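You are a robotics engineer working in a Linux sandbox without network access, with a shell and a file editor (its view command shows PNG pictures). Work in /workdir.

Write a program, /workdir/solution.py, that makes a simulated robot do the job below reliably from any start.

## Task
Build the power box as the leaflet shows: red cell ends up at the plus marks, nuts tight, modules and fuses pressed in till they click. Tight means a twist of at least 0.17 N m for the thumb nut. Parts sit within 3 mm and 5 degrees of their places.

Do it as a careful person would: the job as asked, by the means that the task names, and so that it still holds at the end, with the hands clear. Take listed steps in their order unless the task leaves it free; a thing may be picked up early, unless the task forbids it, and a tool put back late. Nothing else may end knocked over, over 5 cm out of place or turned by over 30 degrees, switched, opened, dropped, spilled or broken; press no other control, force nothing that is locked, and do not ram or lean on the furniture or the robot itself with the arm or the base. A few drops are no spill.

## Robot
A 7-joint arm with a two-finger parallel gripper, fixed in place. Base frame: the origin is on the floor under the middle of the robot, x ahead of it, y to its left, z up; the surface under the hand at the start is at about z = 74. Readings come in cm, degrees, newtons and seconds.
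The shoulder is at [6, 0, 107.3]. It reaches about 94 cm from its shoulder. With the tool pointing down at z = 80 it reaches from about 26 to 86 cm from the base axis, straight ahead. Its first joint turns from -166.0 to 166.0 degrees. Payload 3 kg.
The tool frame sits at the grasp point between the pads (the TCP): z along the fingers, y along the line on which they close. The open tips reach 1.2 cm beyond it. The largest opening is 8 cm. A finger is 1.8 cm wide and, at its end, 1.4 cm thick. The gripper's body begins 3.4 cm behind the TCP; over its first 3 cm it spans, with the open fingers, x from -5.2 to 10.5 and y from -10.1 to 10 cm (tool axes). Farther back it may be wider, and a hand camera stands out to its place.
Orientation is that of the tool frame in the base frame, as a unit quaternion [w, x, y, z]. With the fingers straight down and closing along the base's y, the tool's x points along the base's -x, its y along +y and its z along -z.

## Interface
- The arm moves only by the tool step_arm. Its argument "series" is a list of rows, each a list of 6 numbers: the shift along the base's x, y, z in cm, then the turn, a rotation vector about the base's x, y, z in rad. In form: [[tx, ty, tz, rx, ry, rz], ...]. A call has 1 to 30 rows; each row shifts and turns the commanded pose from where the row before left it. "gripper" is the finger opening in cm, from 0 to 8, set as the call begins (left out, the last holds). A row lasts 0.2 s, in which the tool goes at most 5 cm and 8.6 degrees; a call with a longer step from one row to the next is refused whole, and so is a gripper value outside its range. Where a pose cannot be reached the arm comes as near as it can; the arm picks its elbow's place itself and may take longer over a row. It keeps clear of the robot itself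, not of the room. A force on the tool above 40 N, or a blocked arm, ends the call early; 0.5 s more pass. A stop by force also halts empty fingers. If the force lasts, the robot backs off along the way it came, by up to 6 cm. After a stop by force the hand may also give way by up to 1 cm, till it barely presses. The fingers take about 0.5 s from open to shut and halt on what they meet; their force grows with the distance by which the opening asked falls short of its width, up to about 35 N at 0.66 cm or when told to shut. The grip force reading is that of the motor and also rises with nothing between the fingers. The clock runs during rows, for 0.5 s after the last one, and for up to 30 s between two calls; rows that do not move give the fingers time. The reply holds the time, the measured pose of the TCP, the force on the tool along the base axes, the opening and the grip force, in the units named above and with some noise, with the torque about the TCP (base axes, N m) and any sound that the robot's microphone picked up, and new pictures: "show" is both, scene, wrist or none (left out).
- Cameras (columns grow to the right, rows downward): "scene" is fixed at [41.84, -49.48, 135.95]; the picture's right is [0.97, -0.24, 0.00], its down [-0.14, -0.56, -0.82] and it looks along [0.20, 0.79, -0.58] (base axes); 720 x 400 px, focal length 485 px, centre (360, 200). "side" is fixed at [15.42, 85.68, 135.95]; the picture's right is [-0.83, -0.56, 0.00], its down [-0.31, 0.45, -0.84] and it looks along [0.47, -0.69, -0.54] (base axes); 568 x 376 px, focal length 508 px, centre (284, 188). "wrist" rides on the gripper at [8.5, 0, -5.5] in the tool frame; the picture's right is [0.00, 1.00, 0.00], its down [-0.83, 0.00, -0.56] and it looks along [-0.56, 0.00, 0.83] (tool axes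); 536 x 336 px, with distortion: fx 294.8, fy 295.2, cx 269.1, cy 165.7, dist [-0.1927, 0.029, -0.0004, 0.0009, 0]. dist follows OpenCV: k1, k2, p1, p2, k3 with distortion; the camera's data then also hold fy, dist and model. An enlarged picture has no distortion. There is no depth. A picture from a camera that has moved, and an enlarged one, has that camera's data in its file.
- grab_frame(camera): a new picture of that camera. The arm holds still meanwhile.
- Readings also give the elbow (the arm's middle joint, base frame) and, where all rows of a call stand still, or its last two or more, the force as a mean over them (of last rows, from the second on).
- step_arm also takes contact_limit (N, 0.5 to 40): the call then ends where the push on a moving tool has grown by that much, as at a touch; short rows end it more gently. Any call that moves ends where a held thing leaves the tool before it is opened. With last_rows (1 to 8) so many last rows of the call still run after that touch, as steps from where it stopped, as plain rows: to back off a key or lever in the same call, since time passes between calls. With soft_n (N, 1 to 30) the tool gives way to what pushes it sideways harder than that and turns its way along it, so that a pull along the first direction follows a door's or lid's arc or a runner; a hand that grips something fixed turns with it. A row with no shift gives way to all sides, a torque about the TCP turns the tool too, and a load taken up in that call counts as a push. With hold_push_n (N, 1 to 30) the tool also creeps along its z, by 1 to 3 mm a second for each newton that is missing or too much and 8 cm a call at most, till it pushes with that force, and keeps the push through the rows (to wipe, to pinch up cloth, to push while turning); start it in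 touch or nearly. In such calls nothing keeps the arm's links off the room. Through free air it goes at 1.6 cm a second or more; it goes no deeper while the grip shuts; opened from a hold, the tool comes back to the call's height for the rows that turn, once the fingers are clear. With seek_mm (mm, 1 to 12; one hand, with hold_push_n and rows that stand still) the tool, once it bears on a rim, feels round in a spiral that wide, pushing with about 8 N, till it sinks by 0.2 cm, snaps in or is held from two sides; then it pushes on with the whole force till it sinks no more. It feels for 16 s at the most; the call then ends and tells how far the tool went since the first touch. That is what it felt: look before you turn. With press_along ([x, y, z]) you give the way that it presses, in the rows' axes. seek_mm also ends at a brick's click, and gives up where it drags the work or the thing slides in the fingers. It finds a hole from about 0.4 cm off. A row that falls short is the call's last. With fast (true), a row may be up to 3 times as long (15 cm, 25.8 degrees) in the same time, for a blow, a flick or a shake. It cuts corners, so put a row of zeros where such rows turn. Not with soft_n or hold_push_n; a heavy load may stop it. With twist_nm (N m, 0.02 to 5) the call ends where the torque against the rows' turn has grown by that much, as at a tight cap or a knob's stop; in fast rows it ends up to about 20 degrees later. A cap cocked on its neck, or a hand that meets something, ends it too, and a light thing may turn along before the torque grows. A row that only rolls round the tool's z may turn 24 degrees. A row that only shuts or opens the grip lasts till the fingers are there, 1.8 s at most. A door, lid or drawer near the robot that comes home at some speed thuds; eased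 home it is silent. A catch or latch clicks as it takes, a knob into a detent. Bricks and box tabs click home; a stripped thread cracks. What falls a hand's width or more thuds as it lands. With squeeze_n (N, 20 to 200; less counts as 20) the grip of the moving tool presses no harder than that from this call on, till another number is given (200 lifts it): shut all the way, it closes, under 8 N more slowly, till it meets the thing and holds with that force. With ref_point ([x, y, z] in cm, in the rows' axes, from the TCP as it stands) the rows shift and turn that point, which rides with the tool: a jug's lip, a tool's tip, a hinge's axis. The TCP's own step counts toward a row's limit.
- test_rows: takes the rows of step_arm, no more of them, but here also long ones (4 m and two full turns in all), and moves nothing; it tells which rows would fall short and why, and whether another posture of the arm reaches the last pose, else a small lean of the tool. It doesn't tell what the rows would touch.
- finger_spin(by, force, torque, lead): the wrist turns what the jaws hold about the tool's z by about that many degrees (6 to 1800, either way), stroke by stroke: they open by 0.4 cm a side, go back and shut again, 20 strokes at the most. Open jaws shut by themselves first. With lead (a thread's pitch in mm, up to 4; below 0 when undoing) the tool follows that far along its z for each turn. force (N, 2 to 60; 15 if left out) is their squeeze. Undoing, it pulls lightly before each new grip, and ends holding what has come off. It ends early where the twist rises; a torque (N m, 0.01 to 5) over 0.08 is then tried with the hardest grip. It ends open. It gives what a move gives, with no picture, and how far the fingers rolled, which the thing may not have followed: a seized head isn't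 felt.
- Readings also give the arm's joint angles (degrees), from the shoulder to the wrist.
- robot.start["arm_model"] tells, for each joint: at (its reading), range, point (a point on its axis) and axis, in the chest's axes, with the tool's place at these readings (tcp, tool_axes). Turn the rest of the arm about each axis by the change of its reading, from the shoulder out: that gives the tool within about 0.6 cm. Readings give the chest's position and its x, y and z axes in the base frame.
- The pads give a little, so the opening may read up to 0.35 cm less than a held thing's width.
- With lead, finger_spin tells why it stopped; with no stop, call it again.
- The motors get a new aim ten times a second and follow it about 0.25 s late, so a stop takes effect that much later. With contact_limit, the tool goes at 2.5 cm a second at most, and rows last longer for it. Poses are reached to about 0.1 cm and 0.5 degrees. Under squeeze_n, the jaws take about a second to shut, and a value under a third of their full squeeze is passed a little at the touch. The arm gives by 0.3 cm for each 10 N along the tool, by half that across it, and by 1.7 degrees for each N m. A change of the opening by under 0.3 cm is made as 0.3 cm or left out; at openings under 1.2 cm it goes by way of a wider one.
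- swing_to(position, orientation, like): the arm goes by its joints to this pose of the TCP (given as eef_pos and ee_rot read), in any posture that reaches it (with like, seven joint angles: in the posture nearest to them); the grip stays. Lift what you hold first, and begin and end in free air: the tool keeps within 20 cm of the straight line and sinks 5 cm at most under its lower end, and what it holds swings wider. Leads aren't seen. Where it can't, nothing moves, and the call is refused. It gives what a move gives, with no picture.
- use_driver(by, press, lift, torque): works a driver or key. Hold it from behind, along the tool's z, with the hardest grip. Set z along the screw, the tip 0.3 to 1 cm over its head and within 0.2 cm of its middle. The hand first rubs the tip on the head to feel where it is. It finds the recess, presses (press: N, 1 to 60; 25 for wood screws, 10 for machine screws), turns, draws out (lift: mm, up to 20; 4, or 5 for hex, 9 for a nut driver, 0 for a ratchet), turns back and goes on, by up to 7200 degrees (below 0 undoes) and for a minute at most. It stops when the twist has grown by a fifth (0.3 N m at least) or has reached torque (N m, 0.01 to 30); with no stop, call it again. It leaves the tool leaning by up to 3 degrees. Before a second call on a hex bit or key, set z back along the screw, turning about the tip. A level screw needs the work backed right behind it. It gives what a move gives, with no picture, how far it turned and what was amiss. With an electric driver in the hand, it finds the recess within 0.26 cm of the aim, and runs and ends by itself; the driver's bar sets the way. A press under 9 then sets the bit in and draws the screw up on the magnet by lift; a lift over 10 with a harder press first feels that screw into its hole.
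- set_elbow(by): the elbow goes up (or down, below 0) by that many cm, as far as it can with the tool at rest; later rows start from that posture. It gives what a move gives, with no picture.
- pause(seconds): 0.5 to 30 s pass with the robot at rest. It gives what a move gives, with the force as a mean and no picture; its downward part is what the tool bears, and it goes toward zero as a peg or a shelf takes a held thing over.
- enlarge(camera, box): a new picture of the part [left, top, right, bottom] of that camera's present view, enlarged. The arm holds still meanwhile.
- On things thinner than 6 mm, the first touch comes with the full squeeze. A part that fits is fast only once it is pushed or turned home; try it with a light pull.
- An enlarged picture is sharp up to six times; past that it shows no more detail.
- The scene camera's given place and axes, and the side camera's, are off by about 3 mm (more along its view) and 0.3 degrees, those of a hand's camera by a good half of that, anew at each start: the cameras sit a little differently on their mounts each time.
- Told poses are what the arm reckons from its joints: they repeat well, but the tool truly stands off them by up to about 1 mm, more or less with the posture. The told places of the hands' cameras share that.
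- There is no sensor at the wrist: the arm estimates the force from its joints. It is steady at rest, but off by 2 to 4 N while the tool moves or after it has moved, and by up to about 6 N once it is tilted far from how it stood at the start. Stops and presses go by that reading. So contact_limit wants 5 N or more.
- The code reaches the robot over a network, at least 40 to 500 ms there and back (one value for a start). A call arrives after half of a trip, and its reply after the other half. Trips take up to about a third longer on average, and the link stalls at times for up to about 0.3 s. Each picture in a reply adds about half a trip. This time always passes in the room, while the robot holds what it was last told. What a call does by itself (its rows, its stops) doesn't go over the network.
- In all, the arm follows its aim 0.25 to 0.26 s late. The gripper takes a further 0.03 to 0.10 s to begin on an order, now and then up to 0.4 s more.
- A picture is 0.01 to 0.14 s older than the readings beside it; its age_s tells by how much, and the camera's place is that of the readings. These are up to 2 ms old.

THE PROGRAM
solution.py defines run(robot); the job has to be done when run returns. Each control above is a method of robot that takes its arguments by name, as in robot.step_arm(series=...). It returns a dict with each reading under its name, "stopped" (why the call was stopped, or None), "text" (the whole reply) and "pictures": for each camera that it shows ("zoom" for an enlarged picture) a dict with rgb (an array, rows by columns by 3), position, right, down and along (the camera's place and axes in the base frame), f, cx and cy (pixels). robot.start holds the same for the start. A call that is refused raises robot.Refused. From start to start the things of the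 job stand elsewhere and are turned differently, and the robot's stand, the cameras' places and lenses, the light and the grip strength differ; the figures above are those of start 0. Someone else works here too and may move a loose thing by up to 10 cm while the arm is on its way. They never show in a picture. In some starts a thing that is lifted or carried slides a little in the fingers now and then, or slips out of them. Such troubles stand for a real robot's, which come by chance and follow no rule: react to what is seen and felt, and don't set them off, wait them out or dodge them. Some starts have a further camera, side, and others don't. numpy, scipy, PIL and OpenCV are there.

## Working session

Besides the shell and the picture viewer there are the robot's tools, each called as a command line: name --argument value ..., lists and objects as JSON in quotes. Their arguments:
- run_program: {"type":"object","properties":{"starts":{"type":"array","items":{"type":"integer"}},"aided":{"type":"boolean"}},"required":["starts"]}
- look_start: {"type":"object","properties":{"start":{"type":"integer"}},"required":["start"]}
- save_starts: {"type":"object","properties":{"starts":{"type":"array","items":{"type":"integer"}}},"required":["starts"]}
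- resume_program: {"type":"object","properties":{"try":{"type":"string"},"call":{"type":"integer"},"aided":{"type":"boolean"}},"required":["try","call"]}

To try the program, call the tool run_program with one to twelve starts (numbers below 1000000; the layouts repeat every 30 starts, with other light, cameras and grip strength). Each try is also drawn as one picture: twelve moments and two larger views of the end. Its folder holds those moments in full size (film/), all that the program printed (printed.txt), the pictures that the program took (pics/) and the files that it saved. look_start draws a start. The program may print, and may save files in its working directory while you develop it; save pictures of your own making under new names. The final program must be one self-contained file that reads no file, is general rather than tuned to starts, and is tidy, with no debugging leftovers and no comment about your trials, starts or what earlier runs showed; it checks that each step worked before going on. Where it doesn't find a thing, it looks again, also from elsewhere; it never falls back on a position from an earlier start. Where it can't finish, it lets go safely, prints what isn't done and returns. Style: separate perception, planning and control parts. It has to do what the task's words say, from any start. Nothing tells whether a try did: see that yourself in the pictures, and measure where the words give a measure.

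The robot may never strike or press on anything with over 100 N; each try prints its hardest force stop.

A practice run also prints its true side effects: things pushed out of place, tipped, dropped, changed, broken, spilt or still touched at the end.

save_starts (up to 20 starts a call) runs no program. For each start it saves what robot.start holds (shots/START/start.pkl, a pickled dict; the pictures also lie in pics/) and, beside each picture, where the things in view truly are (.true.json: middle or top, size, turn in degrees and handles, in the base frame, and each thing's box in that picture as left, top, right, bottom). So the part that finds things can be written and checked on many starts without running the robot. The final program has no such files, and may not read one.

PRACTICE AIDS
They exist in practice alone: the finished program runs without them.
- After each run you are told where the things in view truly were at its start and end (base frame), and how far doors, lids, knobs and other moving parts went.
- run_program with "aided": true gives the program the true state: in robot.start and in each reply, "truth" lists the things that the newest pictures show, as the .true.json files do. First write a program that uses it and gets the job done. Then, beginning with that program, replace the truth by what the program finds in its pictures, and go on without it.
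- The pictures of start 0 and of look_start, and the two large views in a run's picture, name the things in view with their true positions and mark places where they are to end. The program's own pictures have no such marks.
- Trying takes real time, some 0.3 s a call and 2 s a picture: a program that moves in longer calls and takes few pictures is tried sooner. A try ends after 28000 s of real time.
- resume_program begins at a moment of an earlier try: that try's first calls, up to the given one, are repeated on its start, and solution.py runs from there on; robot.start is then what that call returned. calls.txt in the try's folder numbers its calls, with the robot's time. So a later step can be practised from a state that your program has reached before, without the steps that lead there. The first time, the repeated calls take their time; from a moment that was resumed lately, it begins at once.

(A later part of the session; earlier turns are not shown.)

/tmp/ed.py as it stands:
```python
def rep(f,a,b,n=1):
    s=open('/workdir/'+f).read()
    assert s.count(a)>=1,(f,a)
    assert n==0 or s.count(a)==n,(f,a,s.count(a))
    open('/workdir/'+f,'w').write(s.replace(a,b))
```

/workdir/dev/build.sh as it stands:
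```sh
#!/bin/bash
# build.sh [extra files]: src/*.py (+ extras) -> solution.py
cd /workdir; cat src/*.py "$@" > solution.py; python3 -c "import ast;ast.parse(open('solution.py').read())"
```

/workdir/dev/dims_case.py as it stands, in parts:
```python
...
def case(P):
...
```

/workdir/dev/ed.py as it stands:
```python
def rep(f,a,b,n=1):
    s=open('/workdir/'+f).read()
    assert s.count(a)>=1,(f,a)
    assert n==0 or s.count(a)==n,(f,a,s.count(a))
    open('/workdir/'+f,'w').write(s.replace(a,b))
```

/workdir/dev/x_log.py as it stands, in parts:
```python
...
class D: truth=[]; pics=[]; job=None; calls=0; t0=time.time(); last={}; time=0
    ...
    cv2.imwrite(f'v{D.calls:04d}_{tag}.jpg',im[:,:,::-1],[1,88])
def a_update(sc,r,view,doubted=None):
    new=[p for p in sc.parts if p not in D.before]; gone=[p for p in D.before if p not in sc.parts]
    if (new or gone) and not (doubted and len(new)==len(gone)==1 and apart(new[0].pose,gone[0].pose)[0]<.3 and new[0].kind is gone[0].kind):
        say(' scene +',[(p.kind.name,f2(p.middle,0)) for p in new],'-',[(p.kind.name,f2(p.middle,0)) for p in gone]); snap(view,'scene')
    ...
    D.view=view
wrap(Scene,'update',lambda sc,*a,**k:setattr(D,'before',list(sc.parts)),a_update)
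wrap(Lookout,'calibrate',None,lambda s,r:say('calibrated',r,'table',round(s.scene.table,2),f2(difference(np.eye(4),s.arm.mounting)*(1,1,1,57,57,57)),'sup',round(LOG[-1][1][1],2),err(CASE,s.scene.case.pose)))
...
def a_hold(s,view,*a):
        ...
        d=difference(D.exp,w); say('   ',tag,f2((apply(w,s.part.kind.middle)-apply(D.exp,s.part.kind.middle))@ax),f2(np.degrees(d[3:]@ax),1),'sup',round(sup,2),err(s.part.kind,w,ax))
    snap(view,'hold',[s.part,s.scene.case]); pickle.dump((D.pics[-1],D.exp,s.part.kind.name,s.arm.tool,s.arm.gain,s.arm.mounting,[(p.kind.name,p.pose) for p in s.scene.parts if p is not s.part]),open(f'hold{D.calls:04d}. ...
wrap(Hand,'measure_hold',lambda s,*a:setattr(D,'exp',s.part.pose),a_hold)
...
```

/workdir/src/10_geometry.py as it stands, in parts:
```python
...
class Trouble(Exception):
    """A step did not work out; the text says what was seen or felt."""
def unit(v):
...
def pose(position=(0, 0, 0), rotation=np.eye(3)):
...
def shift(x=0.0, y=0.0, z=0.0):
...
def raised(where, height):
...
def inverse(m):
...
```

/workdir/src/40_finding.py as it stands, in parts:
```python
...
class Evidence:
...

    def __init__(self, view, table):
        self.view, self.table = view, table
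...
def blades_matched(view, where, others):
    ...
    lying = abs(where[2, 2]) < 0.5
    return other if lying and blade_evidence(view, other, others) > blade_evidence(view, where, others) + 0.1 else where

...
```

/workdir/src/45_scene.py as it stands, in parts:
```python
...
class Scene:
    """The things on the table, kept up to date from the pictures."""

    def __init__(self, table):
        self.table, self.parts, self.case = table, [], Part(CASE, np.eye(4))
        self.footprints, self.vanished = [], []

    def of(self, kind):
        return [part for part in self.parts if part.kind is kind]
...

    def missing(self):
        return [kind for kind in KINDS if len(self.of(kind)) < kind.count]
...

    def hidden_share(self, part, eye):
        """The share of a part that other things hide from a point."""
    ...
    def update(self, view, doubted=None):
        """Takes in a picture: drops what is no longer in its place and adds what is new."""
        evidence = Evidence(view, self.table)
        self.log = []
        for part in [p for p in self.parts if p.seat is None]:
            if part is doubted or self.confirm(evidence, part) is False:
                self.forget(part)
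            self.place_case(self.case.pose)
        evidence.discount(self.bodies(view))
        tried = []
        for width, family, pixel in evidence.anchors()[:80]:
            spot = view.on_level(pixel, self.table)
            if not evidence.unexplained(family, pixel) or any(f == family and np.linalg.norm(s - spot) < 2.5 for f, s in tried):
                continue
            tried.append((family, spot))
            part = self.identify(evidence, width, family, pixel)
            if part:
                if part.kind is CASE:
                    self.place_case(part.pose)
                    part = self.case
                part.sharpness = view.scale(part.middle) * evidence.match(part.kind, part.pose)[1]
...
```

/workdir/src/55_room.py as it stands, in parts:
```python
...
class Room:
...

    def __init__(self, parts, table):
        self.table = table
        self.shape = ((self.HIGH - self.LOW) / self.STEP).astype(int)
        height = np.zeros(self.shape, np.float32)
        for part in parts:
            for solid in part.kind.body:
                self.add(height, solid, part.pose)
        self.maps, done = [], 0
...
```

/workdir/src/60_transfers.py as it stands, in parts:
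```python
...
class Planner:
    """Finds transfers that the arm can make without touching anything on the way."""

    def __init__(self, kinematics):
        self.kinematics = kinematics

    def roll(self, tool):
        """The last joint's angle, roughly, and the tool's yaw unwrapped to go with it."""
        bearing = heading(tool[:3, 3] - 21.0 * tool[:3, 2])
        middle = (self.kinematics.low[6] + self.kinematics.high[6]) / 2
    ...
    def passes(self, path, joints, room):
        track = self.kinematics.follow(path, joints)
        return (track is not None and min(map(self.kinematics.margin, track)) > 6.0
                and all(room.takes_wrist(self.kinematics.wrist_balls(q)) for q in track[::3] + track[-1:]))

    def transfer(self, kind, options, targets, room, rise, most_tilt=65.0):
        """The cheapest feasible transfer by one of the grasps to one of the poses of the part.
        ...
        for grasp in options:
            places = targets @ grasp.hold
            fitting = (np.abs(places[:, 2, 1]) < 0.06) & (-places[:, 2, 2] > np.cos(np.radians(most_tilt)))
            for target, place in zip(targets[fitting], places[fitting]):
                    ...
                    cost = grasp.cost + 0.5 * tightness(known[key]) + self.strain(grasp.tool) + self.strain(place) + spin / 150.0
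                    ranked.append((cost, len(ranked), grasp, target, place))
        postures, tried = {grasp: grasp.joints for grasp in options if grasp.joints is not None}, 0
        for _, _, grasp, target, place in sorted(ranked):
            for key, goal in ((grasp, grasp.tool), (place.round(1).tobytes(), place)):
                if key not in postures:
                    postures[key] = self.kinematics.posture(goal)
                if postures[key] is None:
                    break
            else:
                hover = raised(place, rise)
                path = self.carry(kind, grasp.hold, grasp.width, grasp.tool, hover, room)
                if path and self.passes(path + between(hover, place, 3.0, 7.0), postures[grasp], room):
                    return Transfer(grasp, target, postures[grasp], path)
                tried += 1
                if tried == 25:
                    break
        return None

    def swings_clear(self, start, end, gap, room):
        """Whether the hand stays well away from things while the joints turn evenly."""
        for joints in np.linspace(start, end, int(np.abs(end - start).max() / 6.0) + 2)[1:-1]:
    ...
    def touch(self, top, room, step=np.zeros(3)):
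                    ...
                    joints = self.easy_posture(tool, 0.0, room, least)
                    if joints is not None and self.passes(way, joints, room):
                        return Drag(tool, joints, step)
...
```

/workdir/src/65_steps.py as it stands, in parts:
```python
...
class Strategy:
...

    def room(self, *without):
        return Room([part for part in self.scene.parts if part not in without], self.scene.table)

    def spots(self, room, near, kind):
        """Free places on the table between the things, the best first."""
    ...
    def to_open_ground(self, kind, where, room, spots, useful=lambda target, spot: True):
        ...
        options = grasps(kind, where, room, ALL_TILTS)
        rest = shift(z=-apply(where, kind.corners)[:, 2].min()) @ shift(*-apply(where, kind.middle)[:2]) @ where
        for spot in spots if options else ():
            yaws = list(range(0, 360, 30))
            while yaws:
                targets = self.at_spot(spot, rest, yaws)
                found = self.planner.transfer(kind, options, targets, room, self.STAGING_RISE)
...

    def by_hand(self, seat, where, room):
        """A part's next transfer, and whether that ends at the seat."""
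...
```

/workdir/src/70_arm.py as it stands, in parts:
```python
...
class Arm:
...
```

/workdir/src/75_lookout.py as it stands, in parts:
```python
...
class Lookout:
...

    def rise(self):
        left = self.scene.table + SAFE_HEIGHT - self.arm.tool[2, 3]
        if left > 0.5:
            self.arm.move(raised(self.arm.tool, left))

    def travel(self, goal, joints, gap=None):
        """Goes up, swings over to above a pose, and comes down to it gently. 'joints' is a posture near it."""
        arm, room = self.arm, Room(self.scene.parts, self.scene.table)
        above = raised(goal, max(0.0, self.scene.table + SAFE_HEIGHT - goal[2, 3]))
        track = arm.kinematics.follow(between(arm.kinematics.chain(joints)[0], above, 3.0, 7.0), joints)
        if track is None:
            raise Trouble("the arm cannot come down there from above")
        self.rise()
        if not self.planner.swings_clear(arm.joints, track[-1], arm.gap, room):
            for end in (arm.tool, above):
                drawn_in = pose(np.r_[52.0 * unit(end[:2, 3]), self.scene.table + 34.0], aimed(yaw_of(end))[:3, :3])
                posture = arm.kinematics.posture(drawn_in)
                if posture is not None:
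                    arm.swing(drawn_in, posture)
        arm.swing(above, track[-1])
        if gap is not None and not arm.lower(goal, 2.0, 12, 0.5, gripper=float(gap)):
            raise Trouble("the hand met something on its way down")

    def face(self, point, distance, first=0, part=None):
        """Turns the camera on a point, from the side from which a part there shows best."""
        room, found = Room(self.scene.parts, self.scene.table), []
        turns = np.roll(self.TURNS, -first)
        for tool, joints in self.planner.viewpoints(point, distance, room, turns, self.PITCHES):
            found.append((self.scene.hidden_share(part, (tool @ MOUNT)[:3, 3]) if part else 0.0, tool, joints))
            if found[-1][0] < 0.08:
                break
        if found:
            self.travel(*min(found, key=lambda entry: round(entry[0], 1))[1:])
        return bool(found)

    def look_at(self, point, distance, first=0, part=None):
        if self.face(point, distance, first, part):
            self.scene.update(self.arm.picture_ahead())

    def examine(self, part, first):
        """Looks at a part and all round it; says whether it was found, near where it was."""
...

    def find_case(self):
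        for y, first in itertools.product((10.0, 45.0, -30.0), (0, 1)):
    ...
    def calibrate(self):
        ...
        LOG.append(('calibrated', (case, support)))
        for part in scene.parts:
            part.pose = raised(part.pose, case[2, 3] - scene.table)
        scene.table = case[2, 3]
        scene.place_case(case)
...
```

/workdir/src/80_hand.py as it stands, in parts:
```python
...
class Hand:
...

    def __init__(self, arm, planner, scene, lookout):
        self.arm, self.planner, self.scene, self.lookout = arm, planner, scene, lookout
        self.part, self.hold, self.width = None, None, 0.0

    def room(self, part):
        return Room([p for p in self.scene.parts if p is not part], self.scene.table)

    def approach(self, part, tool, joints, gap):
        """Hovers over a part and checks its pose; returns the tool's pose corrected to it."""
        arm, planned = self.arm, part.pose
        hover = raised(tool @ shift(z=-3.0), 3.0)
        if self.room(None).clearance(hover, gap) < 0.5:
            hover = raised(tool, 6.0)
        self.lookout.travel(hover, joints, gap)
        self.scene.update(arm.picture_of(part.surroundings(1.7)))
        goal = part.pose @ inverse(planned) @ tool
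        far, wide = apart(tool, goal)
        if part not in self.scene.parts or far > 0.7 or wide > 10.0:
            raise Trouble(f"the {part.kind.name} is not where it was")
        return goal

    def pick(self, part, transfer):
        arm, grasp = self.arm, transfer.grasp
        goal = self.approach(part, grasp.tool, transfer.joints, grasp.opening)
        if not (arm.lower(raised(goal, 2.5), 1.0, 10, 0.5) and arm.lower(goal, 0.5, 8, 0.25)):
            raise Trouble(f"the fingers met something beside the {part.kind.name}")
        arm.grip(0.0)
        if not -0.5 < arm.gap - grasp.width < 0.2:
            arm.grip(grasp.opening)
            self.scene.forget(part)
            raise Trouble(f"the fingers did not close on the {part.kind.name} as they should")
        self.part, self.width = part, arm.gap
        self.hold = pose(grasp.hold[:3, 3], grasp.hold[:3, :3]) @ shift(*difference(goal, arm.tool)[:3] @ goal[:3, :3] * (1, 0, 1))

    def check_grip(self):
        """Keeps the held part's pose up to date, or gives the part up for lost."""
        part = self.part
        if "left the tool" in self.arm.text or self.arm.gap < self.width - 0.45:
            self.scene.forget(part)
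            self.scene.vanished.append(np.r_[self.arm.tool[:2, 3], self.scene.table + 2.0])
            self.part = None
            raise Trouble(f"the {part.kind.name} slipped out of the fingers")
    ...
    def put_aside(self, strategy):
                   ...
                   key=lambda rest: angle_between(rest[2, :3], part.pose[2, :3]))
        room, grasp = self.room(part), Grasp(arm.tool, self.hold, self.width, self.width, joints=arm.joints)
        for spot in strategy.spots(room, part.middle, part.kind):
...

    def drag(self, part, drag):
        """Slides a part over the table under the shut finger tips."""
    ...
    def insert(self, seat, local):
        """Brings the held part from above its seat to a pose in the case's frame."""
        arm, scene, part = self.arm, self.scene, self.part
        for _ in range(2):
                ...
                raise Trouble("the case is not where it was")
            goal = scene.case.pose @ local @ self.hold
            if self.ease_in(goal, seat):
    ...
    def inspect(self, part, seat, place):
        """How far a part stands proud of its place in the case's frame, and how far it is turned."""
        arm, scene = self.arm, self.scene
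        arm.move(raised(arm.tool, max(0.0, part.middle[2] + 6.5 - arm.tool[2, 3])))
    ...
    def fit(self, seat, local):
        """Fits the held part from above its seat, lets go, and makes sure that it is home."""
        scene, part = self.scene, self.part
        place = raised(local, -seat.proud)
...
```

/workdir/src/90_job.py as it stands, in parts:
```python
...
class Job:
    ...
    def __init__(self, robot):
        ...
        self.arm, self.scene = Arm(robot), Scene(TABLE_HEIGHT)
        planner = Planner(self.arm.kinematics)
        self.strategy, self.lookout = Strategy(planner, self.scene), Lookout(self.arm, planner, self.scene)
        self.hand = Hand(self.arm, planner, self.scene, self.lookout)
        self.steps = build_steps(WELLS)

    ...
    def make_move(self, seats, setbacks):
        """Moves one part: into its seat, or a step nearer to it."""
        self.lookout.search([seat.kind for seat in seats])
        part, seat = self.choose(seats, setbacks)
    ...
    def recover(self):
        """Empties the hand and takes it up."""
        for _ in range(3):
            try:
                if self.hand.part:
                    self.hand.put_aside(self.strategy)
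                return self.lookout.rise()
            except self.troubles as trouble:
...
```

```bash
cd /workdir; python3 - <<'EOF'
exec(open('/workdir/dev/ed.py').read())
rep('src/40_finding.py','blade_evidence(view, where, others) + 0.1 else','blade_evidence(view, where, others) + 0.25 else')
# scene: held part
rep('src/45_scene.py','''        self.footprints, self.vanished = [], []
''','''        self.footprints, self.vanished = [], []
        self.held, self.hold = None, None
''')
rep('src/45_scene.py','''    """The things on the table, kept up to date from the pictures."""
''','''    """The things on the table, kept up to date from the pictures.

    'held' is the part in the fingers, and 'hold' is the tool's pose in that part's frame.
    """
''')
rep('src/45_scene.py','''    def hidden_share(self''','''    def track(self, tool):
        if self.held:
            self.held.pose = tool @ inverse(self.hold)

    def hidden_share(self''')
rep('src/45_scene.py','[p for p in self.parts if p.seat is None]:\n            if part is doubted','[p for p in self.parts if p.seat is None and p is not self.held]:\n            if part is doubted')
rep('src/55_room.py','''    def __init__(self, parts, table):
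        self.table = table
''','''    def __init__(self, scene, *without):
        self.table = scene.table
''')
rep('src/55_room.py','''        for part in parts:
            for solid in part.kind.body:
''','''        for part in scene.parts:
            for solid in part.kind.body if part not in without and part is not scene.held else ():
''')
# planner
rep('src/60_transfers.py','''    """Finds transfers that the arm can make without touching anything on the way."""

    def __init__(self, kinematics):
        self.kinematics = kinematics
''','''    """Finds transfers that the arm can make without touching anything on the way.

    With 'variety' above zero it strays from the cheapest grasp, so that a failed one is not tried over and over.
    """

    def __init__(self, kinematics):
        self.kinematics, self.variety, self.chance = kinematics, 0.0, np.random.default_rng(0)
''')
rep('src/60_transfers.py','''    def transfer(self, kind''','''    def overhead(self, goal, joints, room):
        """The pose at a safe height over a goal with its posture, given a posture near the goal; or None."""
        above = raised(goal, max(0.0, room.table + SAFE_HEIGHT - goal[2, 3]))
        track = self.kinematics.follow(between(self.kinematics.chain(joints)[0], above, 3.0, 7.0), joints)
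        return track and (above, track[-1])

    def hover(self, tool, gap, room):
        """The pose from which the camera checks a part just before the hand takes it."""
        backed_off = raised(tool @ shift(z=-3.0), 3.0)
        return backed_off if room.clearance(backed_off, gap) >= 0.5 else raised(tool, 6.0)

    def transfer(self, kind''')
rep('src/60_transfers.py','''            places = targets @ grasp.hold
''','''            places, whim = targets @ grasp.hold, self.variety * self.chance.random()
''')
rep('src/60_transfers.py','ranked.append((cost, len(ranked)','ranked.append((cost + whim, len(ranked)')
s=open('src/60_transfers.py').read()
a=s.index('        postures, tried ='); b=s.index('    def swings_clear')
s=s[:a]+'''        postures, tried = {grasp: grasp.joints for grasp in options if grasp.joints is not None}, 0
        for _, _, grasp, target, place in sorted(ranked):
            if grasp not in postures:
                postures[grasp] = self.entered(grasp.tool, grasp.opening, room)
            key = place.round(1).tobytes()
            if postures[grasp] is not None and key not in postures:
                postures[key] = self.kinematics.posture(place)
            if postures[grasp] is None or postures[key] is None:
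                continue
            path = self.carry(kind, grasp.hold, grasp.width, grasp.tool, raised(place, rise), room)
            joints = self.passes(path + between(path[-1], place, 3.0, 7.0), postures[grasp], room) if path else None
            if joints is not None and self.overhead(raised(place, 1.0), joints, room):
                return Transfer(grasp, target, postures[grasp], path)
            tried += 1
            if tried == 25:
                break
        return None

'''+s[b:]
open('src/60_transfers.py','w').write(s)
rep('src/60_transfers.py','''        track = self.kinematics.follow(path, joints)
        return (track is not None and min(map(self.kinematics.margin, track)) > 6.0
                and all(room.takes_wrist(self.kinematics.wrist_balls(q)) for q in track[::3] + track[-1:]))
''','''        """The posture at the end of a path along which the arm stays clear of its limits and of things; or None."""
        track = self.kinematics.follow(path, joints)
        clear = (track is not None and min(map(self.kinematics.margin, track)) > 6.0
                 and all(room.takes_wrist(self.kinematics.wrist_balls(q)) for q in track[::3] + track[-1:]))
        return track[-1] if clear else None
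''')
rep('src/60_transfers.py','''    def transfer(self, kind''','''    def entered(self, tool, gap, room):
        """A posture for a pose that the hand can come down to from a safe height; or None."""
        joints = self.kinematics.posture(tool)
        return joints if joints is not None and self.overhead(self.hover(tool, gap, room), joints, room) else None

    def transfer(self, kind''')
rep('src/60_transfers.py','if joints is not None and self.passes(way, joints, room):','if (joints is not None and self.passes(way, joints, room) is not None\n                            and self.entered(tool, 0.0, room) is not None):')
# strategy
rep('src/65_steps.py','''    def room(self, *without):
        return Room([part for part in self.scene.parts if part not in without], self.scene.table)

''','')
rep('src/65_steps.py','self.room(','Room(self.scene, ',0)
rep('src/65_steps.py','''        rest = shift(z=-apply(where, kind.corners)[:, 2].min()) @ shift(*-apply(where, kind.middle)[:2]) @ where
''','')
rep('src/65_steps.py','targets = self.at_spot(spot, rest, yaws)','targets = self.at_spot(spot, kind.resting(where), yaws)')
rep('src/65_steps.py','''    def by_hand(self''','''    def to_free_spot(self, grasp, rest):
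        """A transfer that sets the held part down."""
        part, room = self.scene.held, Room(self.scene)
        for spot in self.spots(room, part.middle, part.kind):
            found = self.planner.transfer(part.kind, [grasp], self.at_spot(spot, rest), room, self.STAGING_RISE, 75.0)
            if found:
                return found
        raise Trouble(f"there is no room to set the {part.kind.name} down")

    def by_hand(self''')
# lookout
s=open('src/75_lookout.py').read()
a=s.index('    def rise(self)'); b=s.index('    def find_case')
s=s[:a]+'''    def rise(self):
        left = self.scene.table + SAFE_HEIGHT + CELL_LENGTH * bool(self.scene.held) - self.arm.tool[2, 3]
        if left > 0.5:
            self.arm.move(raised(self.arm.tool, left))

    def travel(self, goal, joints, gap=None):
        """Goes up, swings over to above a pose, and comes down to it gently. 'joints' is a posture near it."""
        arm, room = self.arm, Room(self.scene)
        overhead = self.planner.overhead(goal, joints, room)
        if not overhead:
            raise Trouble("the arm cannot come down there from above")
        self.rise()
        if not self.planner.swings_clear(arm.joints, overhead[1], arm.gap, room):
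            for end in (arm.tool, overhead[0]):
                drawn_in = pose(np.r_[52.0 * unit(end[:2, 3]), self.scene.table + 34.0], aimed(yaw_of(end))[:3, :3])
                posture = arm.kinematics.posture(drawn_in)
                if posture is not None:
                    arm.swing(drawn_in, posture)
        arm.swing(*overhead)
        self.scene.track(arm.tool)
        if gap is not None and not arm.lower(goal, 2.0, 12, 0.5, gripper=float(gap)):
            raise Trouble("the hand met something on its way down")

    def face(self, point, distance, first=0, part=None):
        """Turns the camera on a point, from the side from which a part there shows best."""
        found, slant = [], 2 * (first % 2) if part else 0
        turns, pitches = np.roll(self.TURNS, -first), np.roll(self.PITCHES, -slant)
        for tool, joints in self.planner.viewpoints(point, distance, Room(self.scene), turns, pitches):
            found.append((self.scene.hidden_share(part, (tool @ MOUNT)[:3, 3]) if part else 0.0, tool, joints))
            if found[-1][0] < 0.08:
                break
        if found:
            self.travel(*min(found, key=lambda entry: round(entry[0], 1))[1:])
        return bool(found)

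    def look_at(self, point, distance, first=0, part=None):
        if self.face(point, distance, first, part):
            self.scene.update(self.arm.picture_ahead())

    def examine(self, part, first):
        """Looks at a part and all round it; returns it as it is now, or None if it is gone."""
        scene = self.scene
        self.look_at(part.middle, 26.0, first, part)
        part = scene.nearest(part.kind, part.middle, 11.0 if part not in scene.parts else 0.1)
        if part and part.kind in [USB, NUT] + FUSES:
            scene.update(self.arm.picture_of(part.surroundings(2.2)), doubted=part)
            return scene.nearest(part.kind, part.middle, 3.0)
        return part

'''+s[b:]
s=s.replace("part = scene.nearest(part.kind, part.middle, 11.0 if part not in scene.parts else 0.1)","part = scene.nearest(part.kind, part.middle, 5.0)")
open('src/75_lookout.py','w').write(s)
rep('src/45_scene.py','''    def missing(self):''','''    def nearest(self, kind, point, within):
        near = [part for part in self.loose(kind) if np.linalg.norm(part.middle - point) < within]
        return min(near, key=lambda part: np.linalg.norm(part.middle - point), default=None)

    def missing(self):''')
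rep('src/45_scene.py','''        """Takes in a picture: drops what is no longer in its place and adds what is new."""
''','''        """Takes in a picture: drops what is no longer in its place and adds what is new.

        A doubted part is identified afresh; only if that fails is it checked as it was known.
        """
''')
s=open('src/45_scene.py').read()
a=s.index('        evidence = Evidence(view, self.table)\n        self.log')
s=s[:a]+'''        evidence = Evidence(view, self.table)
        self.log = []
        if doubted:
            self.parts.remove(doubted)
            self.discover(evidence)
            if not any(np.linalg.norm(part.middle - doubted.middle) < 1.8 for part in self.parts):
                self.parts.append(doubted)
        for part in [p for p in self.parts if p.seat is None and p is not self.held]:
            if self.confirm(evidence, part) is False:
                self.forget(part)
            self.place_case(self.case.pose)
        self.discover(evidence)

    def discover(self, evidence):
        """Adds the things that account for the colours which the known ones do not."""
        view, tried = evidence.view, []
        evidence.discount(self.bodies(view))
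'''+s[s.index('        for width, family, pixel in evidence.anchors()'):]
open('src/45_scene.py','w').write(s)

# hand
s=open('src/80_hand.py').read()
a=s.index('    def __init__'); b=s.index('    def drag(')
s=s[:a]+'''    def __init__(self, arm, planner, scene, lookout):
        self.arm, self.planner, self.scene, self.lookout = arm, planner, scene, lookout
        self.width, self.rest = 0.0, None

    def approach(self, part, tool, joints, gap):
        """Hovers over a part and checks its pose; returns the tool's pose corrected to it."""
        planned = part.pose
        self.lookout.travel(self.planner.hover(tool, gap, Room(self.scene, part)), joints, gap)
        self.scene.update(self.arm.picture_of(part.surroundings(1.7)))
        goal = part.pose @ inverse(planned) @ tool
        far, wide = apart(tool, goal)
        if part not in self.scene.parts or far > 0.7 or wide > 10.0:
            raise Trouble(f"the {part.kind.name} is not where it was")
        return goal

    def pick(self, part, transfer):
        arm, scene, grasp = self.arm, self.scene, transfer.grasp
        goal = self.approach(part, grasp.tool, transfer.joints, grasp.opening)
        if not (arm.lower(raised(goal, 2.5), 1.0, 10, 0.5) and arm.lower(goal, 0.5, 8, 0.25)):
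            raise Trouble(f"the fingers met something beside the {part.kind.name}")
        arm.grip(0.0)
        if not -0.5 < arm.gap - grasp.width < 0.2:
            arm.grip(grasp.opening)
            scene.forget(part)
            raise Trouble(f"the fingers did not close on the {part.kind.name} as they should")
        self.width, self.rest = arm.gap, part.kind.resting(part.pose)
        scene.held, scene.hold = part, grasp.hold @ shift(*difference(goal, arm.tool)[:3] @ goal[:3, :3] * (1, 0, 1))

    def check_grip(self):
        """Keeps the held part's pose up to date, or gives the part up for lost."""
        scene, part = self.scene, self.scene.held
        if "left the tool" in self.arm.text or self.arm.gap < self.width - 0.45:
            scene.forget(part)
            scene.vanished.append(np.r_[self.arm.tool[:2, 3], scene.table + 2.0])
            scene.held = None
            raise Trouble(f"the {part.kind.name} slipped out of the fingers")
        scene.track(self.arm.tool)

    def carry(self, path):
        level = max(p[2, 3] for p in path)
        across = max(i for i, p in enumerate(path) if p[2, 3] > level - 0.01) + 1
        done = self.arm.follow(path[:across])
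        self.check_grip()
        if done and level > path[-1][2, 3] + 0.05:
            self.arm.lower(path[-1], 1.0, 12, 0.4)
            self.check_grip()
        if apart(self.arm.tool, path[-1])[0] > 0.8:
            raise Trouble(f"the {self.scene.held.kind.name} was stopped on its way")

    def measure_hold(self, also=()):
        """Sees how the part sits in the fingers; returns the picture, which holds the other points too."""
        scene, part = self.scene, self.scene.held
        view = self.arm.picture_of(np.vstack([part.surroundings(1.25), *also]))
        part.pose, support = held_pose(view, part.kind, part.pose, self.arm.tool, scene.bodies(view, part))
        scene.hold = inverse(part.pose) @ self.arm.tool
        return view

    def release(self):
        self.arm.grip(self.arm.gap + 0.7)
        self.scene.held = None

    def set_down(self, target):
        arm, part = self.arm, self.scene.held
        self.measure_hold()
        goal = target @ self.scene.hold
        lowest = apply(goal, finger_points(arm.gap))[:, 2].min() - self.scene.table
        goal = raised(goal, max(0.0, 0.05 - lowest))
        arm.move(raised(goal, 0.9))
        touched = arm.lower(raised(goal, -0.4), 0.12, 5, 0.75)
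        self.check_grip()
        if not touched:
            raise Trouble(f"the {part.kind.name} met something above the table")
        self.release()
        part.pose, part.sharpness = target, 0.0
        arm.move(raised(arm.tool, 3.0), 1.0)

    def put_aside(self, strategy, first):
        """Looks round with the part in the hand, and sets it down on a free spot as it lay before."""
        arm, scene = self.arm, self.scene
        self.check_grip()
        self.lookout.look_at(scene.case.middle, 50.0, first)
        self.check_grip()
        if not scene.of(CASE):
            self.lookout.find_case()
        transfer = strategy.to_free_spot(Grasp(arm.tool, scene.hold, self.width, self.width, joints=arm.joints), self.rest)
        self.carry(transfer.path)
        self.set_down(transfer.target)

    def let_go(self):
        """Lowers the held part onto whatever is under it and opens the fingers."""
        self.arm.lower(raised(self.arm.tool, self.scene.table - self.arm.tool[2, 3]), 0.5, 6, 0.3)
        self.scene.forget(self.scene.held)
        self.release()

'''+s[b:]
s=s.replace('arm, scene, part = self.arm, self.scene, self.part','arm, scene = self.arm, self.scene').replace('local @ self.hold','local @ scene.hold').replace('self.room(part)','Room(self.scene, part)').replace('self.part = None','self.scene.held = None').replace('scene, part = self.scene, self.part','scene, part = self.scene, self.scene.held')
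open('src/80_hand.py','w').write(s)
rep('src/90_job.py','''        planner = Planner(self.arm.kinematics)
        self.strategy, self.lookout = Strategy(planner, self.scene), Lookout(self.arm, planner, self.scene)
        self.hand = Hand(self.arm, planner, self.scene, self.lookout)
''','''        self.planner = Planner(self.arm.kinematics)
        self.strategy, self.lookout = Strategy(self.planner, self.scene), Lookout(self.arm, self.planner, self.scene)
        self.hand = Hand(self.arm, self.planner, self.scene, self.lookout)
''')
rep('src/90_job.py','''        self.lookout.search([seat''','''        self.planner.variety = min(0.7 * (setbacks // 2), 3.0)
        self.lookout.search([seat''')
rep('src/90_job.py','''        for _ in range(3):
            try:
                if self.hand.part:
                    self.hand.put_aside(self.strategy)
                return''','''        for attempt in range(6):
            try:
                if self.scene.held and attempt < 4:
                    self.hand.put_aside(self.strategy, attempt)
                elif self.scene.held:
                    self.hand.let_go()
                return''')
s=open('dev/x_log.py').read()
s=s.replace('s.part.','s.scene.held.').replace('s.part,','s.scene.held,').replace('is not s.part','is not s.scene.held')
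s=s.replace("def a_update(sc,r,view,doubted=None):\n","def a_update(sc,r,view,doubted=None):\n    pickle.dump(dict(pic=D.pics[-1],before=D.bstate,doubted=D.before.index(doubted) if doubted else None,held=D.before.index(sc.held) if sc.held else None),open(f'upd{D.calls:04d}.pkl','wb'))\n")
s=s.replace("lambda sc,*a,**k:setattr(D,'before',list(sc.parts))","lambda sc,*a,**k:(setattr(D,'before',list(sc.parts)),setattr(D,'bstate',dict(parts=[(p.kind.name,p.pose,p.seat,p.sharpness) for p in sc.parts],table=sc.table,foot=[],gain=D.job.arm.gain,mount=D.job.arm.mounting)))")
open('dev/x_log.py','w').write(s)
EOF
grep -n "self\.part\b\|\.room(\|Room(\[" src/*.py dev/t_strat.py; cat dev/t_strat.py
```

```text
import numpy; numpy.set_printoptions(suppress=True,linewidth=200)
exec(open('/workdir/dev/lib.py').read())
from truth import truth
KN={'power box case':CASE,'battery cell':CELL,'copper link':LINK,'clamp plate':PLATE,'thumb nut':NUT,'usb module':USB,'lamp module':LAMP,'fuse holder':HOLDER,**{f.name:f for f in FUSES}}
def scene_of(T):
    sc=Scene(74.)
    for t in T:
        k=KN.get(t['name'])
        if not k: continue
        r=k.rests[0] if t['tilt']<45 else k.rests[1] if t['tilt']>135 else k.rests[2]
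        p=Part(k,shift(t['centre'][0],t['centre'][1],74.0 if t['foot_top_z'][0]<74.2 else t['foot_top_z'][0])@turn(Z,t['yaw'])@r)
        if k is CASE: sc.case=p
        sc.parts.append(p); sc.footprints+=list(apply(p.pose,k.corners)[:,:2])
    sc.parts.append(Part(LEAFLET,shift(87.5,sc.case.pose[1,3],74)@turn(Z,-90)))
    return sc
def scene_seen(S):
    o,T=pickle.load(open(f'runs/010_start{S}/survey.pkl','rb')); gain=white_balance(o[6][0]["rgb"]); sc=Scene(74.0)
    for i in (6,0,1,2,3,4,5,0,1,2,3,4): sc.update(View(o[i][0],o[i][1],gain))
    return sc
def simulate(sc,verbose=True):
    st=pickle.load(open('/workdir/shots/0/start.pkl','rb'))
    P=Planner(Kinematics(st['arm_model'],np.array(st['chest position']))); G=Strategy(P,sc); out=[]
    for seats in build_steps([(-8.6,2.3),(-3.0,-2.3)]):
        n=0
        while seats and n<12:
            n+=1
            pairs=sorted([(quarter_turns(p.pose,s.rest),np.linalg.norm(p.middle-sc.case.middle),i,j,p,s) for j,s in enumerate(seats) for i,p in enumerate(sc.loose(s.kind))],key=lambda e:e[:4])
            p,s=pairs[0][4:]; t=time.time()
            try: q,tr,home=G.next_move(p,s)
            except Trouble as e: out.append(f'FAIL({p.kind.name} {p.middle.round()} {time.time()-t:.0f}s)'); seats.remove(s); sc.parts.remove(p); continue
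            if isinstance(tr,Drag): out.append(f'DRAG({q.kind.name[:2]} {tr.step.round()[:2]} p{pitch_of(tr.tool):.0f} {time.time()-t:.0f}s)'); q.pose=shift(*tr.step)@q.pose; continue
            a,b=pitch_of(tr.grasp.tool),pitch_of(tr.path[-1])
            out.append(('' if q is p else 'BLOCKER:')+q.kind.name[:2]+('H' if home else 's')+(f'[{a:.0f}>{b:.0f}]' if abs(a)+abs(b)>2 else '')+(f'({time.time()-t:.0f}s)' if time.time()-t>2 else '')+(f'c{tr.grasp.cost:.1f}' if tr.grasp.cost>2.6 else ''))
            q.pose=tr.target
            if home: q.pose=raised(q.pose,-s.proud); sc.build_in(q); seats.remove(s)
    return out
if __name__=='__main__':
    for S in sys.argv[1].split(','):
        sc=scene_seen(int(S[1:])) if S[0]=='v' else scene_of(truth(int(S)))
        t=time.time(); print(S,' '.join(simulate(sc)),round(time.time()-t),flush=True)
```

```bash
cd /workdir; (timeout 550 python3 dev/t_strat.py v0,v3,v6,v8,v12 > /tmp/s1.txt 2>&1 &) ; timeout 550 python3 dev/t_strat.py v13,v18,10,19,2,4,5 2>&1; sleep 5; cat /tmp/s1.txt
```

```text
v13 ceH ceH[-24>-24] ces[-42>48]c4.8 ceH ces[30>-60] ceH coH coH[12>12] clH thH thH laH uss[24>24] usH ors[12>12] grs ors[30>-60] orH yes[30>-60] yeH[-12>-12] grs[30>-60] grH 6
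v18 ceH ceH ceH ces[-12>-12]c4.9 ces[30>-60] ceH coHc4.0 coH clH thH thH laH usH orHc4.0 yes[30>-60] yeH[-12>-12] grs[-48>42] grH 4
10 ceH ceH ces[12>12]c4.7 ces[-36>54] ceH ces[30>-60] ceH coH coH DRAG(cl [-3.  0.] p-0 1s) clHc4.0 thH thH laH uss[-12>-12] usH yeH[12>12]c4.0 ors[30>-60] orH grs[30>-60] grH 6
19 ceH ceH ces[-24>-24](4s) ces[30>-60]c4.7 ceH ces[-48>42] ceH coHc4.0 coH DRAG(cl [-5. -3.] p-0 1s) clH thH thH laH usH grHc4.0 DRAG(or [12.  0.] p-0 1s) ors ors[30>-60] orH DRAG(ye [6. 2.] p-0 1s) yes yes[30>-60] yeH[12>12] 10
2 ceH ceH ceH ces ces[-42>48] ceH coH coH clH thH thH laH usH ors[12>12] ors[30>-60] orH yes[30>-60]c4.4 yeH[12>12] grs[30>-60] grH 4
4 ceH ceH ces[-12>-12] ces[-24>-24]c4.0 ces[30>-60] ceH ces[-42>48] ceH coHc4.0 coH clH thH thH laH usH ors[24>24] ors[30>-60] orH yes[30>-60] yeH[12>12] grs[-48>42] grH 4
5 ceH ces[-42>-42](4s) ceH cesc2.7 ces[30>-60]c2.7 ceH ces[-48>42] ceH coH coH clH thH thH laH usH yeH[12>12]c4.0 ors[-12>-12] ors[30>-60]c4.4 orH grs[-48>42] grH 8
v0 ceH ceH[12>12] ces[30>-60]c4.9 ceH ces[-48>42] ceH coH cos[30>30] coH clH thH thH laH usH yeH[12>12]c4.0 ors[12>12] grs grs[30>-60] grH ors[30>-60] orH 6
v3 ceH ceH ces ces[-36>54]c4.7 ceH ces[30>-60] ceH coH coH[12>12] clH thH thH laH uss[12>12] usH DRAG(or [ 6. -2.] p-0 1s) ors[-12>-12] ors[30>-60] orH yes yes[30>-60]c4.4 yeH[24>24] grs[30>-60] grH 6
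v6 ceH ceH ceH ces[30>-60] ceH coH coH DRAG(cl [ -6. -10.] p-0 2s) clH thH thH usH laH ors ors[-48>42]c4.5 orH yes[-48>42] yeH[12>12] grs[-48>42] grH 5
```

```bash
cd /workdir; sleep 20; tail -n 2 /tmp/s1.txt; dev/build.sh dev/x_log.py
```

```text
v8 ceH ceH DRAG(ce [-8.  4.] p-0 1s) ces ces[30>-60]c4.0 ceH ces[30>-60] ceH coH coH clHc4.0 thH thH laH uss[12>12] usH DRAG(gr [-3. -5.] p-0 1s) grs[12>12] grs[30>-60] grH ors ors[30>-60] orH yes[30>-60] yeH[12>12] 8
v12 ceH ceH ces[30>-60] ceH ces[30>-60] ceH coH coH clH thH thH laH usH DRAG(or [-9.  0.] p-0 1s) yes yes[30>-60] yeH[12>12] ors[30>-60] orH grs[-48>42]c4.5 grH 5
```

run_program --starts '[6,19]' --aided true

```text
start 6: the program ran to its end; ended at 1123 s after 430 calls; force stops 0; side effects: none; picture: runs/028_start6/film.png
truly, at the start (base frame, cm): power box case middle [76.6, 9.3, 79.8], turned -96.0 degrees; battery cell middle [70.3, 31.5, 77.5], turned -5.0 degrees; battery cell middle [80.1, 30.5, 77.5], turned -97.0 degrees; battery cell middle [65.5, 38.4, 75.6], turned -96.0 degrees; battery cell middle [72.1, 26.3, 77.5], turned -10.0 degrees; copper link middle [57.0, 0.2, 74.6], turned -55.0 degrees; copper link middle [60.7, 30.8, 74.6], turned -15.0 degrees; clamp plate middle [60.8, 11.0, 74.5], turned 76.0 degrees; thumb nut middle [57.3, 23.2, 74.8], turned 86.0 degrees; thumb nut middle [52.3, 11.4, 74.8], turned 53.0 degrees; yellow fuse middle [51.7, -11.4, 74.4], turned -114.0 degrees; green fuse middle [58.1, -20.5, 74.4], turned 92.0 degrees; orange fuse middle [59.4, -9.1, 74.4], turned 168.0 degrees; usb module middle [75.0, -9.8, 76.0], turned 115.0 degrees; lamp module middle [84.1, -9.8, 76.0], turned 134.0 degrees
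truly, at the end (base frame, cm): power box case middle [76.6, 9.3, 79.8], turned -96.0 degrees; battery cell middle [79.2, 12.1, 79.0], turned -27.0 degrees; battery cell middle [79.7, 17.6, 79.0], turned -103.0 degrees; battery cell middle [74.6, 12.6, 79.0], turned -66.0 degrees; battery cell middle [75.2, 18.0, 79.0], turned -18.0 degrees; copper link middle [77.5, 17.8, 83.1], turned -96.0 degrees; copper link middle [76.9, 12.3, 83.1], turned -97.0 degrees; clamp plate middle [77.2, 15.1, 84.3], turned 84.0 degrees; thumb nut middle [77.5, 17.9, 85.6], turned -48.0 degrees; thumb nut middle [76.9, 12.3, 85.6], turned 48.0 degrees; yellow fuse middle [72.8, 6.9, 78.2], turned -97.0 degrees; green fuse middle [72.4, 3.4, 78.2], turned 84.0 degrees; orange fuse middle [72.0, -0.1, 78.2], turned 84.0 degrees; usb module middle [79.2, 5.3, 77.5], turned -96.0 degrees; lamp module middle [78.6, -0.1, 77.5], turned 142.0 degrees; fuse holder middle [68.0, -13.5, 75.1], turned -90.0 degrees
hold: nominal true-est [-0.04, -0.02, 0.07] tilt 0/0 dyaw 0
[370 1014s]     tight [-0.04, -0.02, 0.06] [0.0, 0.6, -0.0] sup 0.87 true-est [-0.01, 0.0, 0.01] tilt 0/0 dyaw 0
[378 1026s] PLAN green fuse [57.9, -18.1, 75.8] HOME yaw -240>84 pitch -0>-0 w 2.9 open 4.9 level 9 true-est [0.09, 0.1, -0.13] tilt 0/0 dyaw 0
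[381 1036s]  hover corr [0.13, 0.14] [[0.92, 1.0, 1.0]] true-est [-0.02, 0.17, -0.13] tilt 0/0 dyaw 0
[384 1041s]  gap 2.8 [1.0, -0.5, 1.0]
[386 1045s]  hold: nominal true-est [-0.11, 0.1, 0.12] tilt 0/0 dyaw 0
[386 1045s]     tight [0.0, 0.01, 0.06] [0.0, -0.6, 0.2] sup 0.87 true-est [-0.11, 0.1, 0.06] tilt 0/1 dyaw 1
[386 1045s]    case [0.02, 0.05, -0.06] sup 0.99 true-est [-0.03, 0.16, -0.1] tilt 0/0 dyaw 1
[387 1048s]  ease_in True calls 1 [0.01, 0.01, -0.03] [0.0, 0.0, 3.9]
[398 1067s]    ! heard: snap
[400 1069s]  press -0.04 [-4.5, 0.1, 14.4] clicks 1
in place: the green fuse
setback: the hand cannot get at the orange fuse
[407 1080s]  scene + [('orange fuse', [58.0, -2.0, 76.0])] - [('orange fuse', [58.0, -2.0, 76.0])]
[407 1080s]        orange fuse [58.0, -2.1, 74.1] 1 [3.56, 0.94, 1.0, 0.97, 0.01, -0.0]
[407 1080s]        orange fuse [58.4, -1.6, 77.5] -1 [3.75, 0.98, 1.0, 0.6, -0.06, -0.0]
[407 1080s]        orange fuse [56.5, -3.5, 75.6] 0 [3.73, 0.98, 1.0, 0.64, -0.03, -0.0]
[407 1080s]        orange fuse [60.1, -0.0, 75.6] 0 [3.72, 0.97, 1.0, 0.83, -0.04, -0.0]
[407 1080s]        orange fuse [60.0, -0.0, 75.6] 0 [3.35, 0.96, 1.0, 0.9, -0.03, -0.0]
[407 1080s]        confirm orange fuse [58.0, -2.1, 74.1] 1 [0.0, 0.97, 1.0, 0.97, 0.0, 0.0]
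[407 1080s] PLAN orange fuse [58.0, -2.1, 75.8] HOME yaw -224>83 pitch -0>-0 w 2.9 open 4.9 level 9 true-est [0.04, 0.15, -0.13] tilt 0/0 dyaw -1
[410 1088s]  hover corr [0.1, 1.24] [[0.91, 1.0, 1.0]] true-est [-0.06, 0.17, -0.13] tilt 0/0 dyaw 0
[413 1094s]  gap 2.8 [0.9, -0.8, 0.4]
[415 1097s]  hold: nominal true-est [-0.05, 0.05, 0.11] tilt 0/0 dyaw 0
[415 1097s]     tight [0.04, -0.01, 0.03] [0.1, -0.1, -0.1] sup 0.77 true-est [-0.09, 0.06, 0.08] tilt 0/1 dyaw 0
[415 1097s]     slid [-0.15, -0.01, 0.22] [0.1, 6.9, -0.1] sup 0.79 true-est [0.1, 0.06, -0.11] tilt 0/7 dyaw 0
[415 1097s]    case [-0.0, 0.0, 0.09] sup 0.55 true-est [-0.03, 0.16, -0.1] tilt 0/0 dyaw 0
[416 1100s]  ease_in True calls 1 [0.03, -0.01, 0.12] [-1.4, 0.0, 3.7]
[426 1119s]    ! heard: snap
[429 1122s]  press -0.04 [-2.6, 1.4, 14.7] clicks 1
in place: the orange fuse
the power box is built
[430 1123s] END real 1142 cpu 53

start 19: the program ran to its end; ended at 1845 s after 731 calls; force stops 2, the hardest at 40 N; side effects: none; picture: runs/028_start19/film.png
truly, at the start (base frame, cm): power box case middle [67.0, 25.4, 79.8], turned -90.0 degrees; battery cell middle [71.4, 43.5, 77.5], turned 22.0 degrees; battery cell middle [78.9, 43.5, 75.6], turned 24.0 degrees; battery cell middle [51.5, 51.3, 75.6], turned 135.0 degrees; battery cell middle [65.8, 46.1, 77.5], turned -4.0 degrees; copper link middle [45.5, 31.7, 74.6], turned -7.0 degrees; copper link middle [81.3, 20.6, 74.6], turned -6.0 degrees; clamp plate middle [53.1, 22.1, 74.5], turned -84.0 degrees; thumb nut middle [50.7, 38.0, 74.8], turned -63.0 degrees; thumb nut middle [53.4, 32.0, 74.8], turned 77.0 degrees; yellow fuse middle [70.2, 3.4, 74.4], turned -118.0 degrees; green fuse middle [66.7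, -3.6, 76.1], turned -80.0 degrees; orange fuse middle [66.3, 8.6, 74.4], turned -38.0 degrees; usb module middle [77.9, 2.5, 76.0], turned 16.0 degrees; lamp module middle [81.2, 10.1, 76.0], turned -43.0 degrees; fuse holder middle [66.0, 0.3, 75.1], turned -80.0 degrees
truly, at the end (base frame, cm): power box case middle [67.0, 25.4, 79.8], turned -90.0 degrees; battery cell middle [64.7, 34.0, 79.0], turned 22.0 degrees; battery cell middle [69.3, 34.1, 79.0], turned 157.0 degrees; battery cell middle [64.8, 28.5, 79.0], turned -43.0 degrees; battery cell middle [69.3, 28.5, 79.0], turned -18.0 degrees; copper link middle [67.0, 28.4, 83.1], turned -90.0 degrees; copper link middle [67.0, 34.1, 83.1], turned 91.0 degrees; clamp plate middle [67.1, 31.3, 84.3], turned -90.0 degrees; thumb nut middle [67.0, 28.4, 85.6], turned -139.0 degrees; thumb nut middle [67.0, 34.0, 85.6], turned 51.0 degrees; yellow fuse middle [63.6, 22.6, 78.2], turned -90.0 degrees; green fuse middle [63.6, 19.1, 78.2], turned -88.0 degrees; orange fuse middle [63.6, 15.6, 78.2], turned -90.0 degrees; usb module middle [70.1, 21.8, 77.5], turned -87.0 degrees; lamp module middle [70.1, 16.4, 77.5], turned -43.0 degrees; fuse holder middle [66.0, 0.3, 75.1], turned -80.0 degrees
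.01, 0.08] [0.0, -0.2, 0.3] sup 0.79 true-est [-0.02, 0.07, 0.05] tilt 1/0 dyaw -1
[660 1692s]    case [-0.17, -0.07, 0.06] sup 0.47 true-est [-0.25, -0.01, -0.07] tilt 0/0 dyaw -0
setback: the case is not where it was
[665 1705s]    ! heard: thud
[665 1705s]    ! stopped in row 10: the held thing left the tool; the commanded pose is now the measured one
setback: the orange fuse slipped out of the fingers
[670 1723s]  scene + [('orange fuse', [54.0, 29.0, 75.0])] - []
[673 1727s] PLAN orange fuse [54.2, 28.6, 74.5] stage [54.0, 28.0] yaw -154>-4 pitch -24>-24 w 2.9 open 4.9 level 8 true-est [-0.02, 0.01, -0.15] tilt 90/90 dyaw 0
[676 1738s]  hover corr [0.08, 0.5] [[0.87, 1.0, 0.78]] true-est [-0.08, -0.03, -0.15] tilt 90/90 dyaw 0
[679 1744s]  gap 2.83 [0.3, -2.2, -0.1]
[683 1754s]  hold: nominal true-est [-0.04, -0.02, 0.01] tilt 90/90 dyaw 0
[683 1754s]     tight [-0.04, -0.0, -0.0] [-0.4, -0.3, 0.6] sup 0.93 true-est [-0.01, -0.02, 0.01] tilt 90/90 dyaw 0
[691 1766s] PLAN orange fuse [52.1, 27.9, 74.5] stage [52.0, 28.0] yaw -4>-225 pitch 30>-60 w 2.9 open 4.9 level 5 true-est [-0.06, 0.01, -0.15] tilt 90/90 dyaw 0
[694 1777s]  hover corr [0.13, 0.12] [[0.93, 1.0, 1.0]] true-est [0.07, 0.01, -0.15] tilt 90/90 dyaw 0
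[697 1783s]  gap 2.78 [-1.1, -0.8, 1.3]
[699 1789s]  hold: nominal true-est [-0.17, -0.01, 0.09] tilt 0/0 dyaw -1
[699 1789s]     tight [0.04, 0.02, 0.01] [-0.0, 0.5, 0.2] sup 0.67 true-est [-0.21, -0.03, 0.07] tilt 0/1 dyaw -0
[699 1789s]     slid [-0.16, -0.01, 0.29] [-0.1, 3.2, 0.1] sup 1.0 true-est [-0.01, -0.0, -0.2] tilt 0/3 dyaw -0
[707 1800s] PLAN orange fuse [51.8, 28.0, 75.8] HOME yaw -224>-270 pitch -0>0 w 2.9 open 4.9 level 11 true-est [-0.03, 0.07, -0.1] tilt 0/0 dyaw -1
[710 1809s]  hover corr [0.03, 0.54] [[0.87, 1.0, 1.0]] true-est [-0.06, 0.07, -0.1] tilt 0/0 dyaw -0
[713 1814s]  gap 2.83 [-1.1, -2.3, 1.1]
[716 1819s]  hold: nominal true-est [-0.11, -0.02, 0.13] tilt 0/0 dyaw 0
[716 1819s]     tight [0.01, -0.0, 0.02] [0.0, 0.1, -0.2] sup 0.83 true-est [-0.12, -0.02, 0.11] tilt 0/0 dyaw -0
[716 1819s]     slid [-0.02, -0.0, 0.04] [0.0, 0.4, -0.1] sup 0.83 true-est [-0.09, -0.02, 0.08] tilt 0/0 dyaw -0
[716 1819s]    case [0.01, -0.04, 0.12] sup 0.59 true-est [-0.12, 0.07, -0.07] tilt 0/0 dyaw -0
[718 1823s]  ease_in True calls 2 [-0.0, 0.04, 0.0] [-0.2, -1.8, 5.2]
[729 1842s]    ! heard: snap
[730 1843s]  press 0.0 [-3.3, -0.4, 13.4] clicks 1
in place: the orange fuse
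the power box is built
[731 1845s] END real 1796 cpu 76
```

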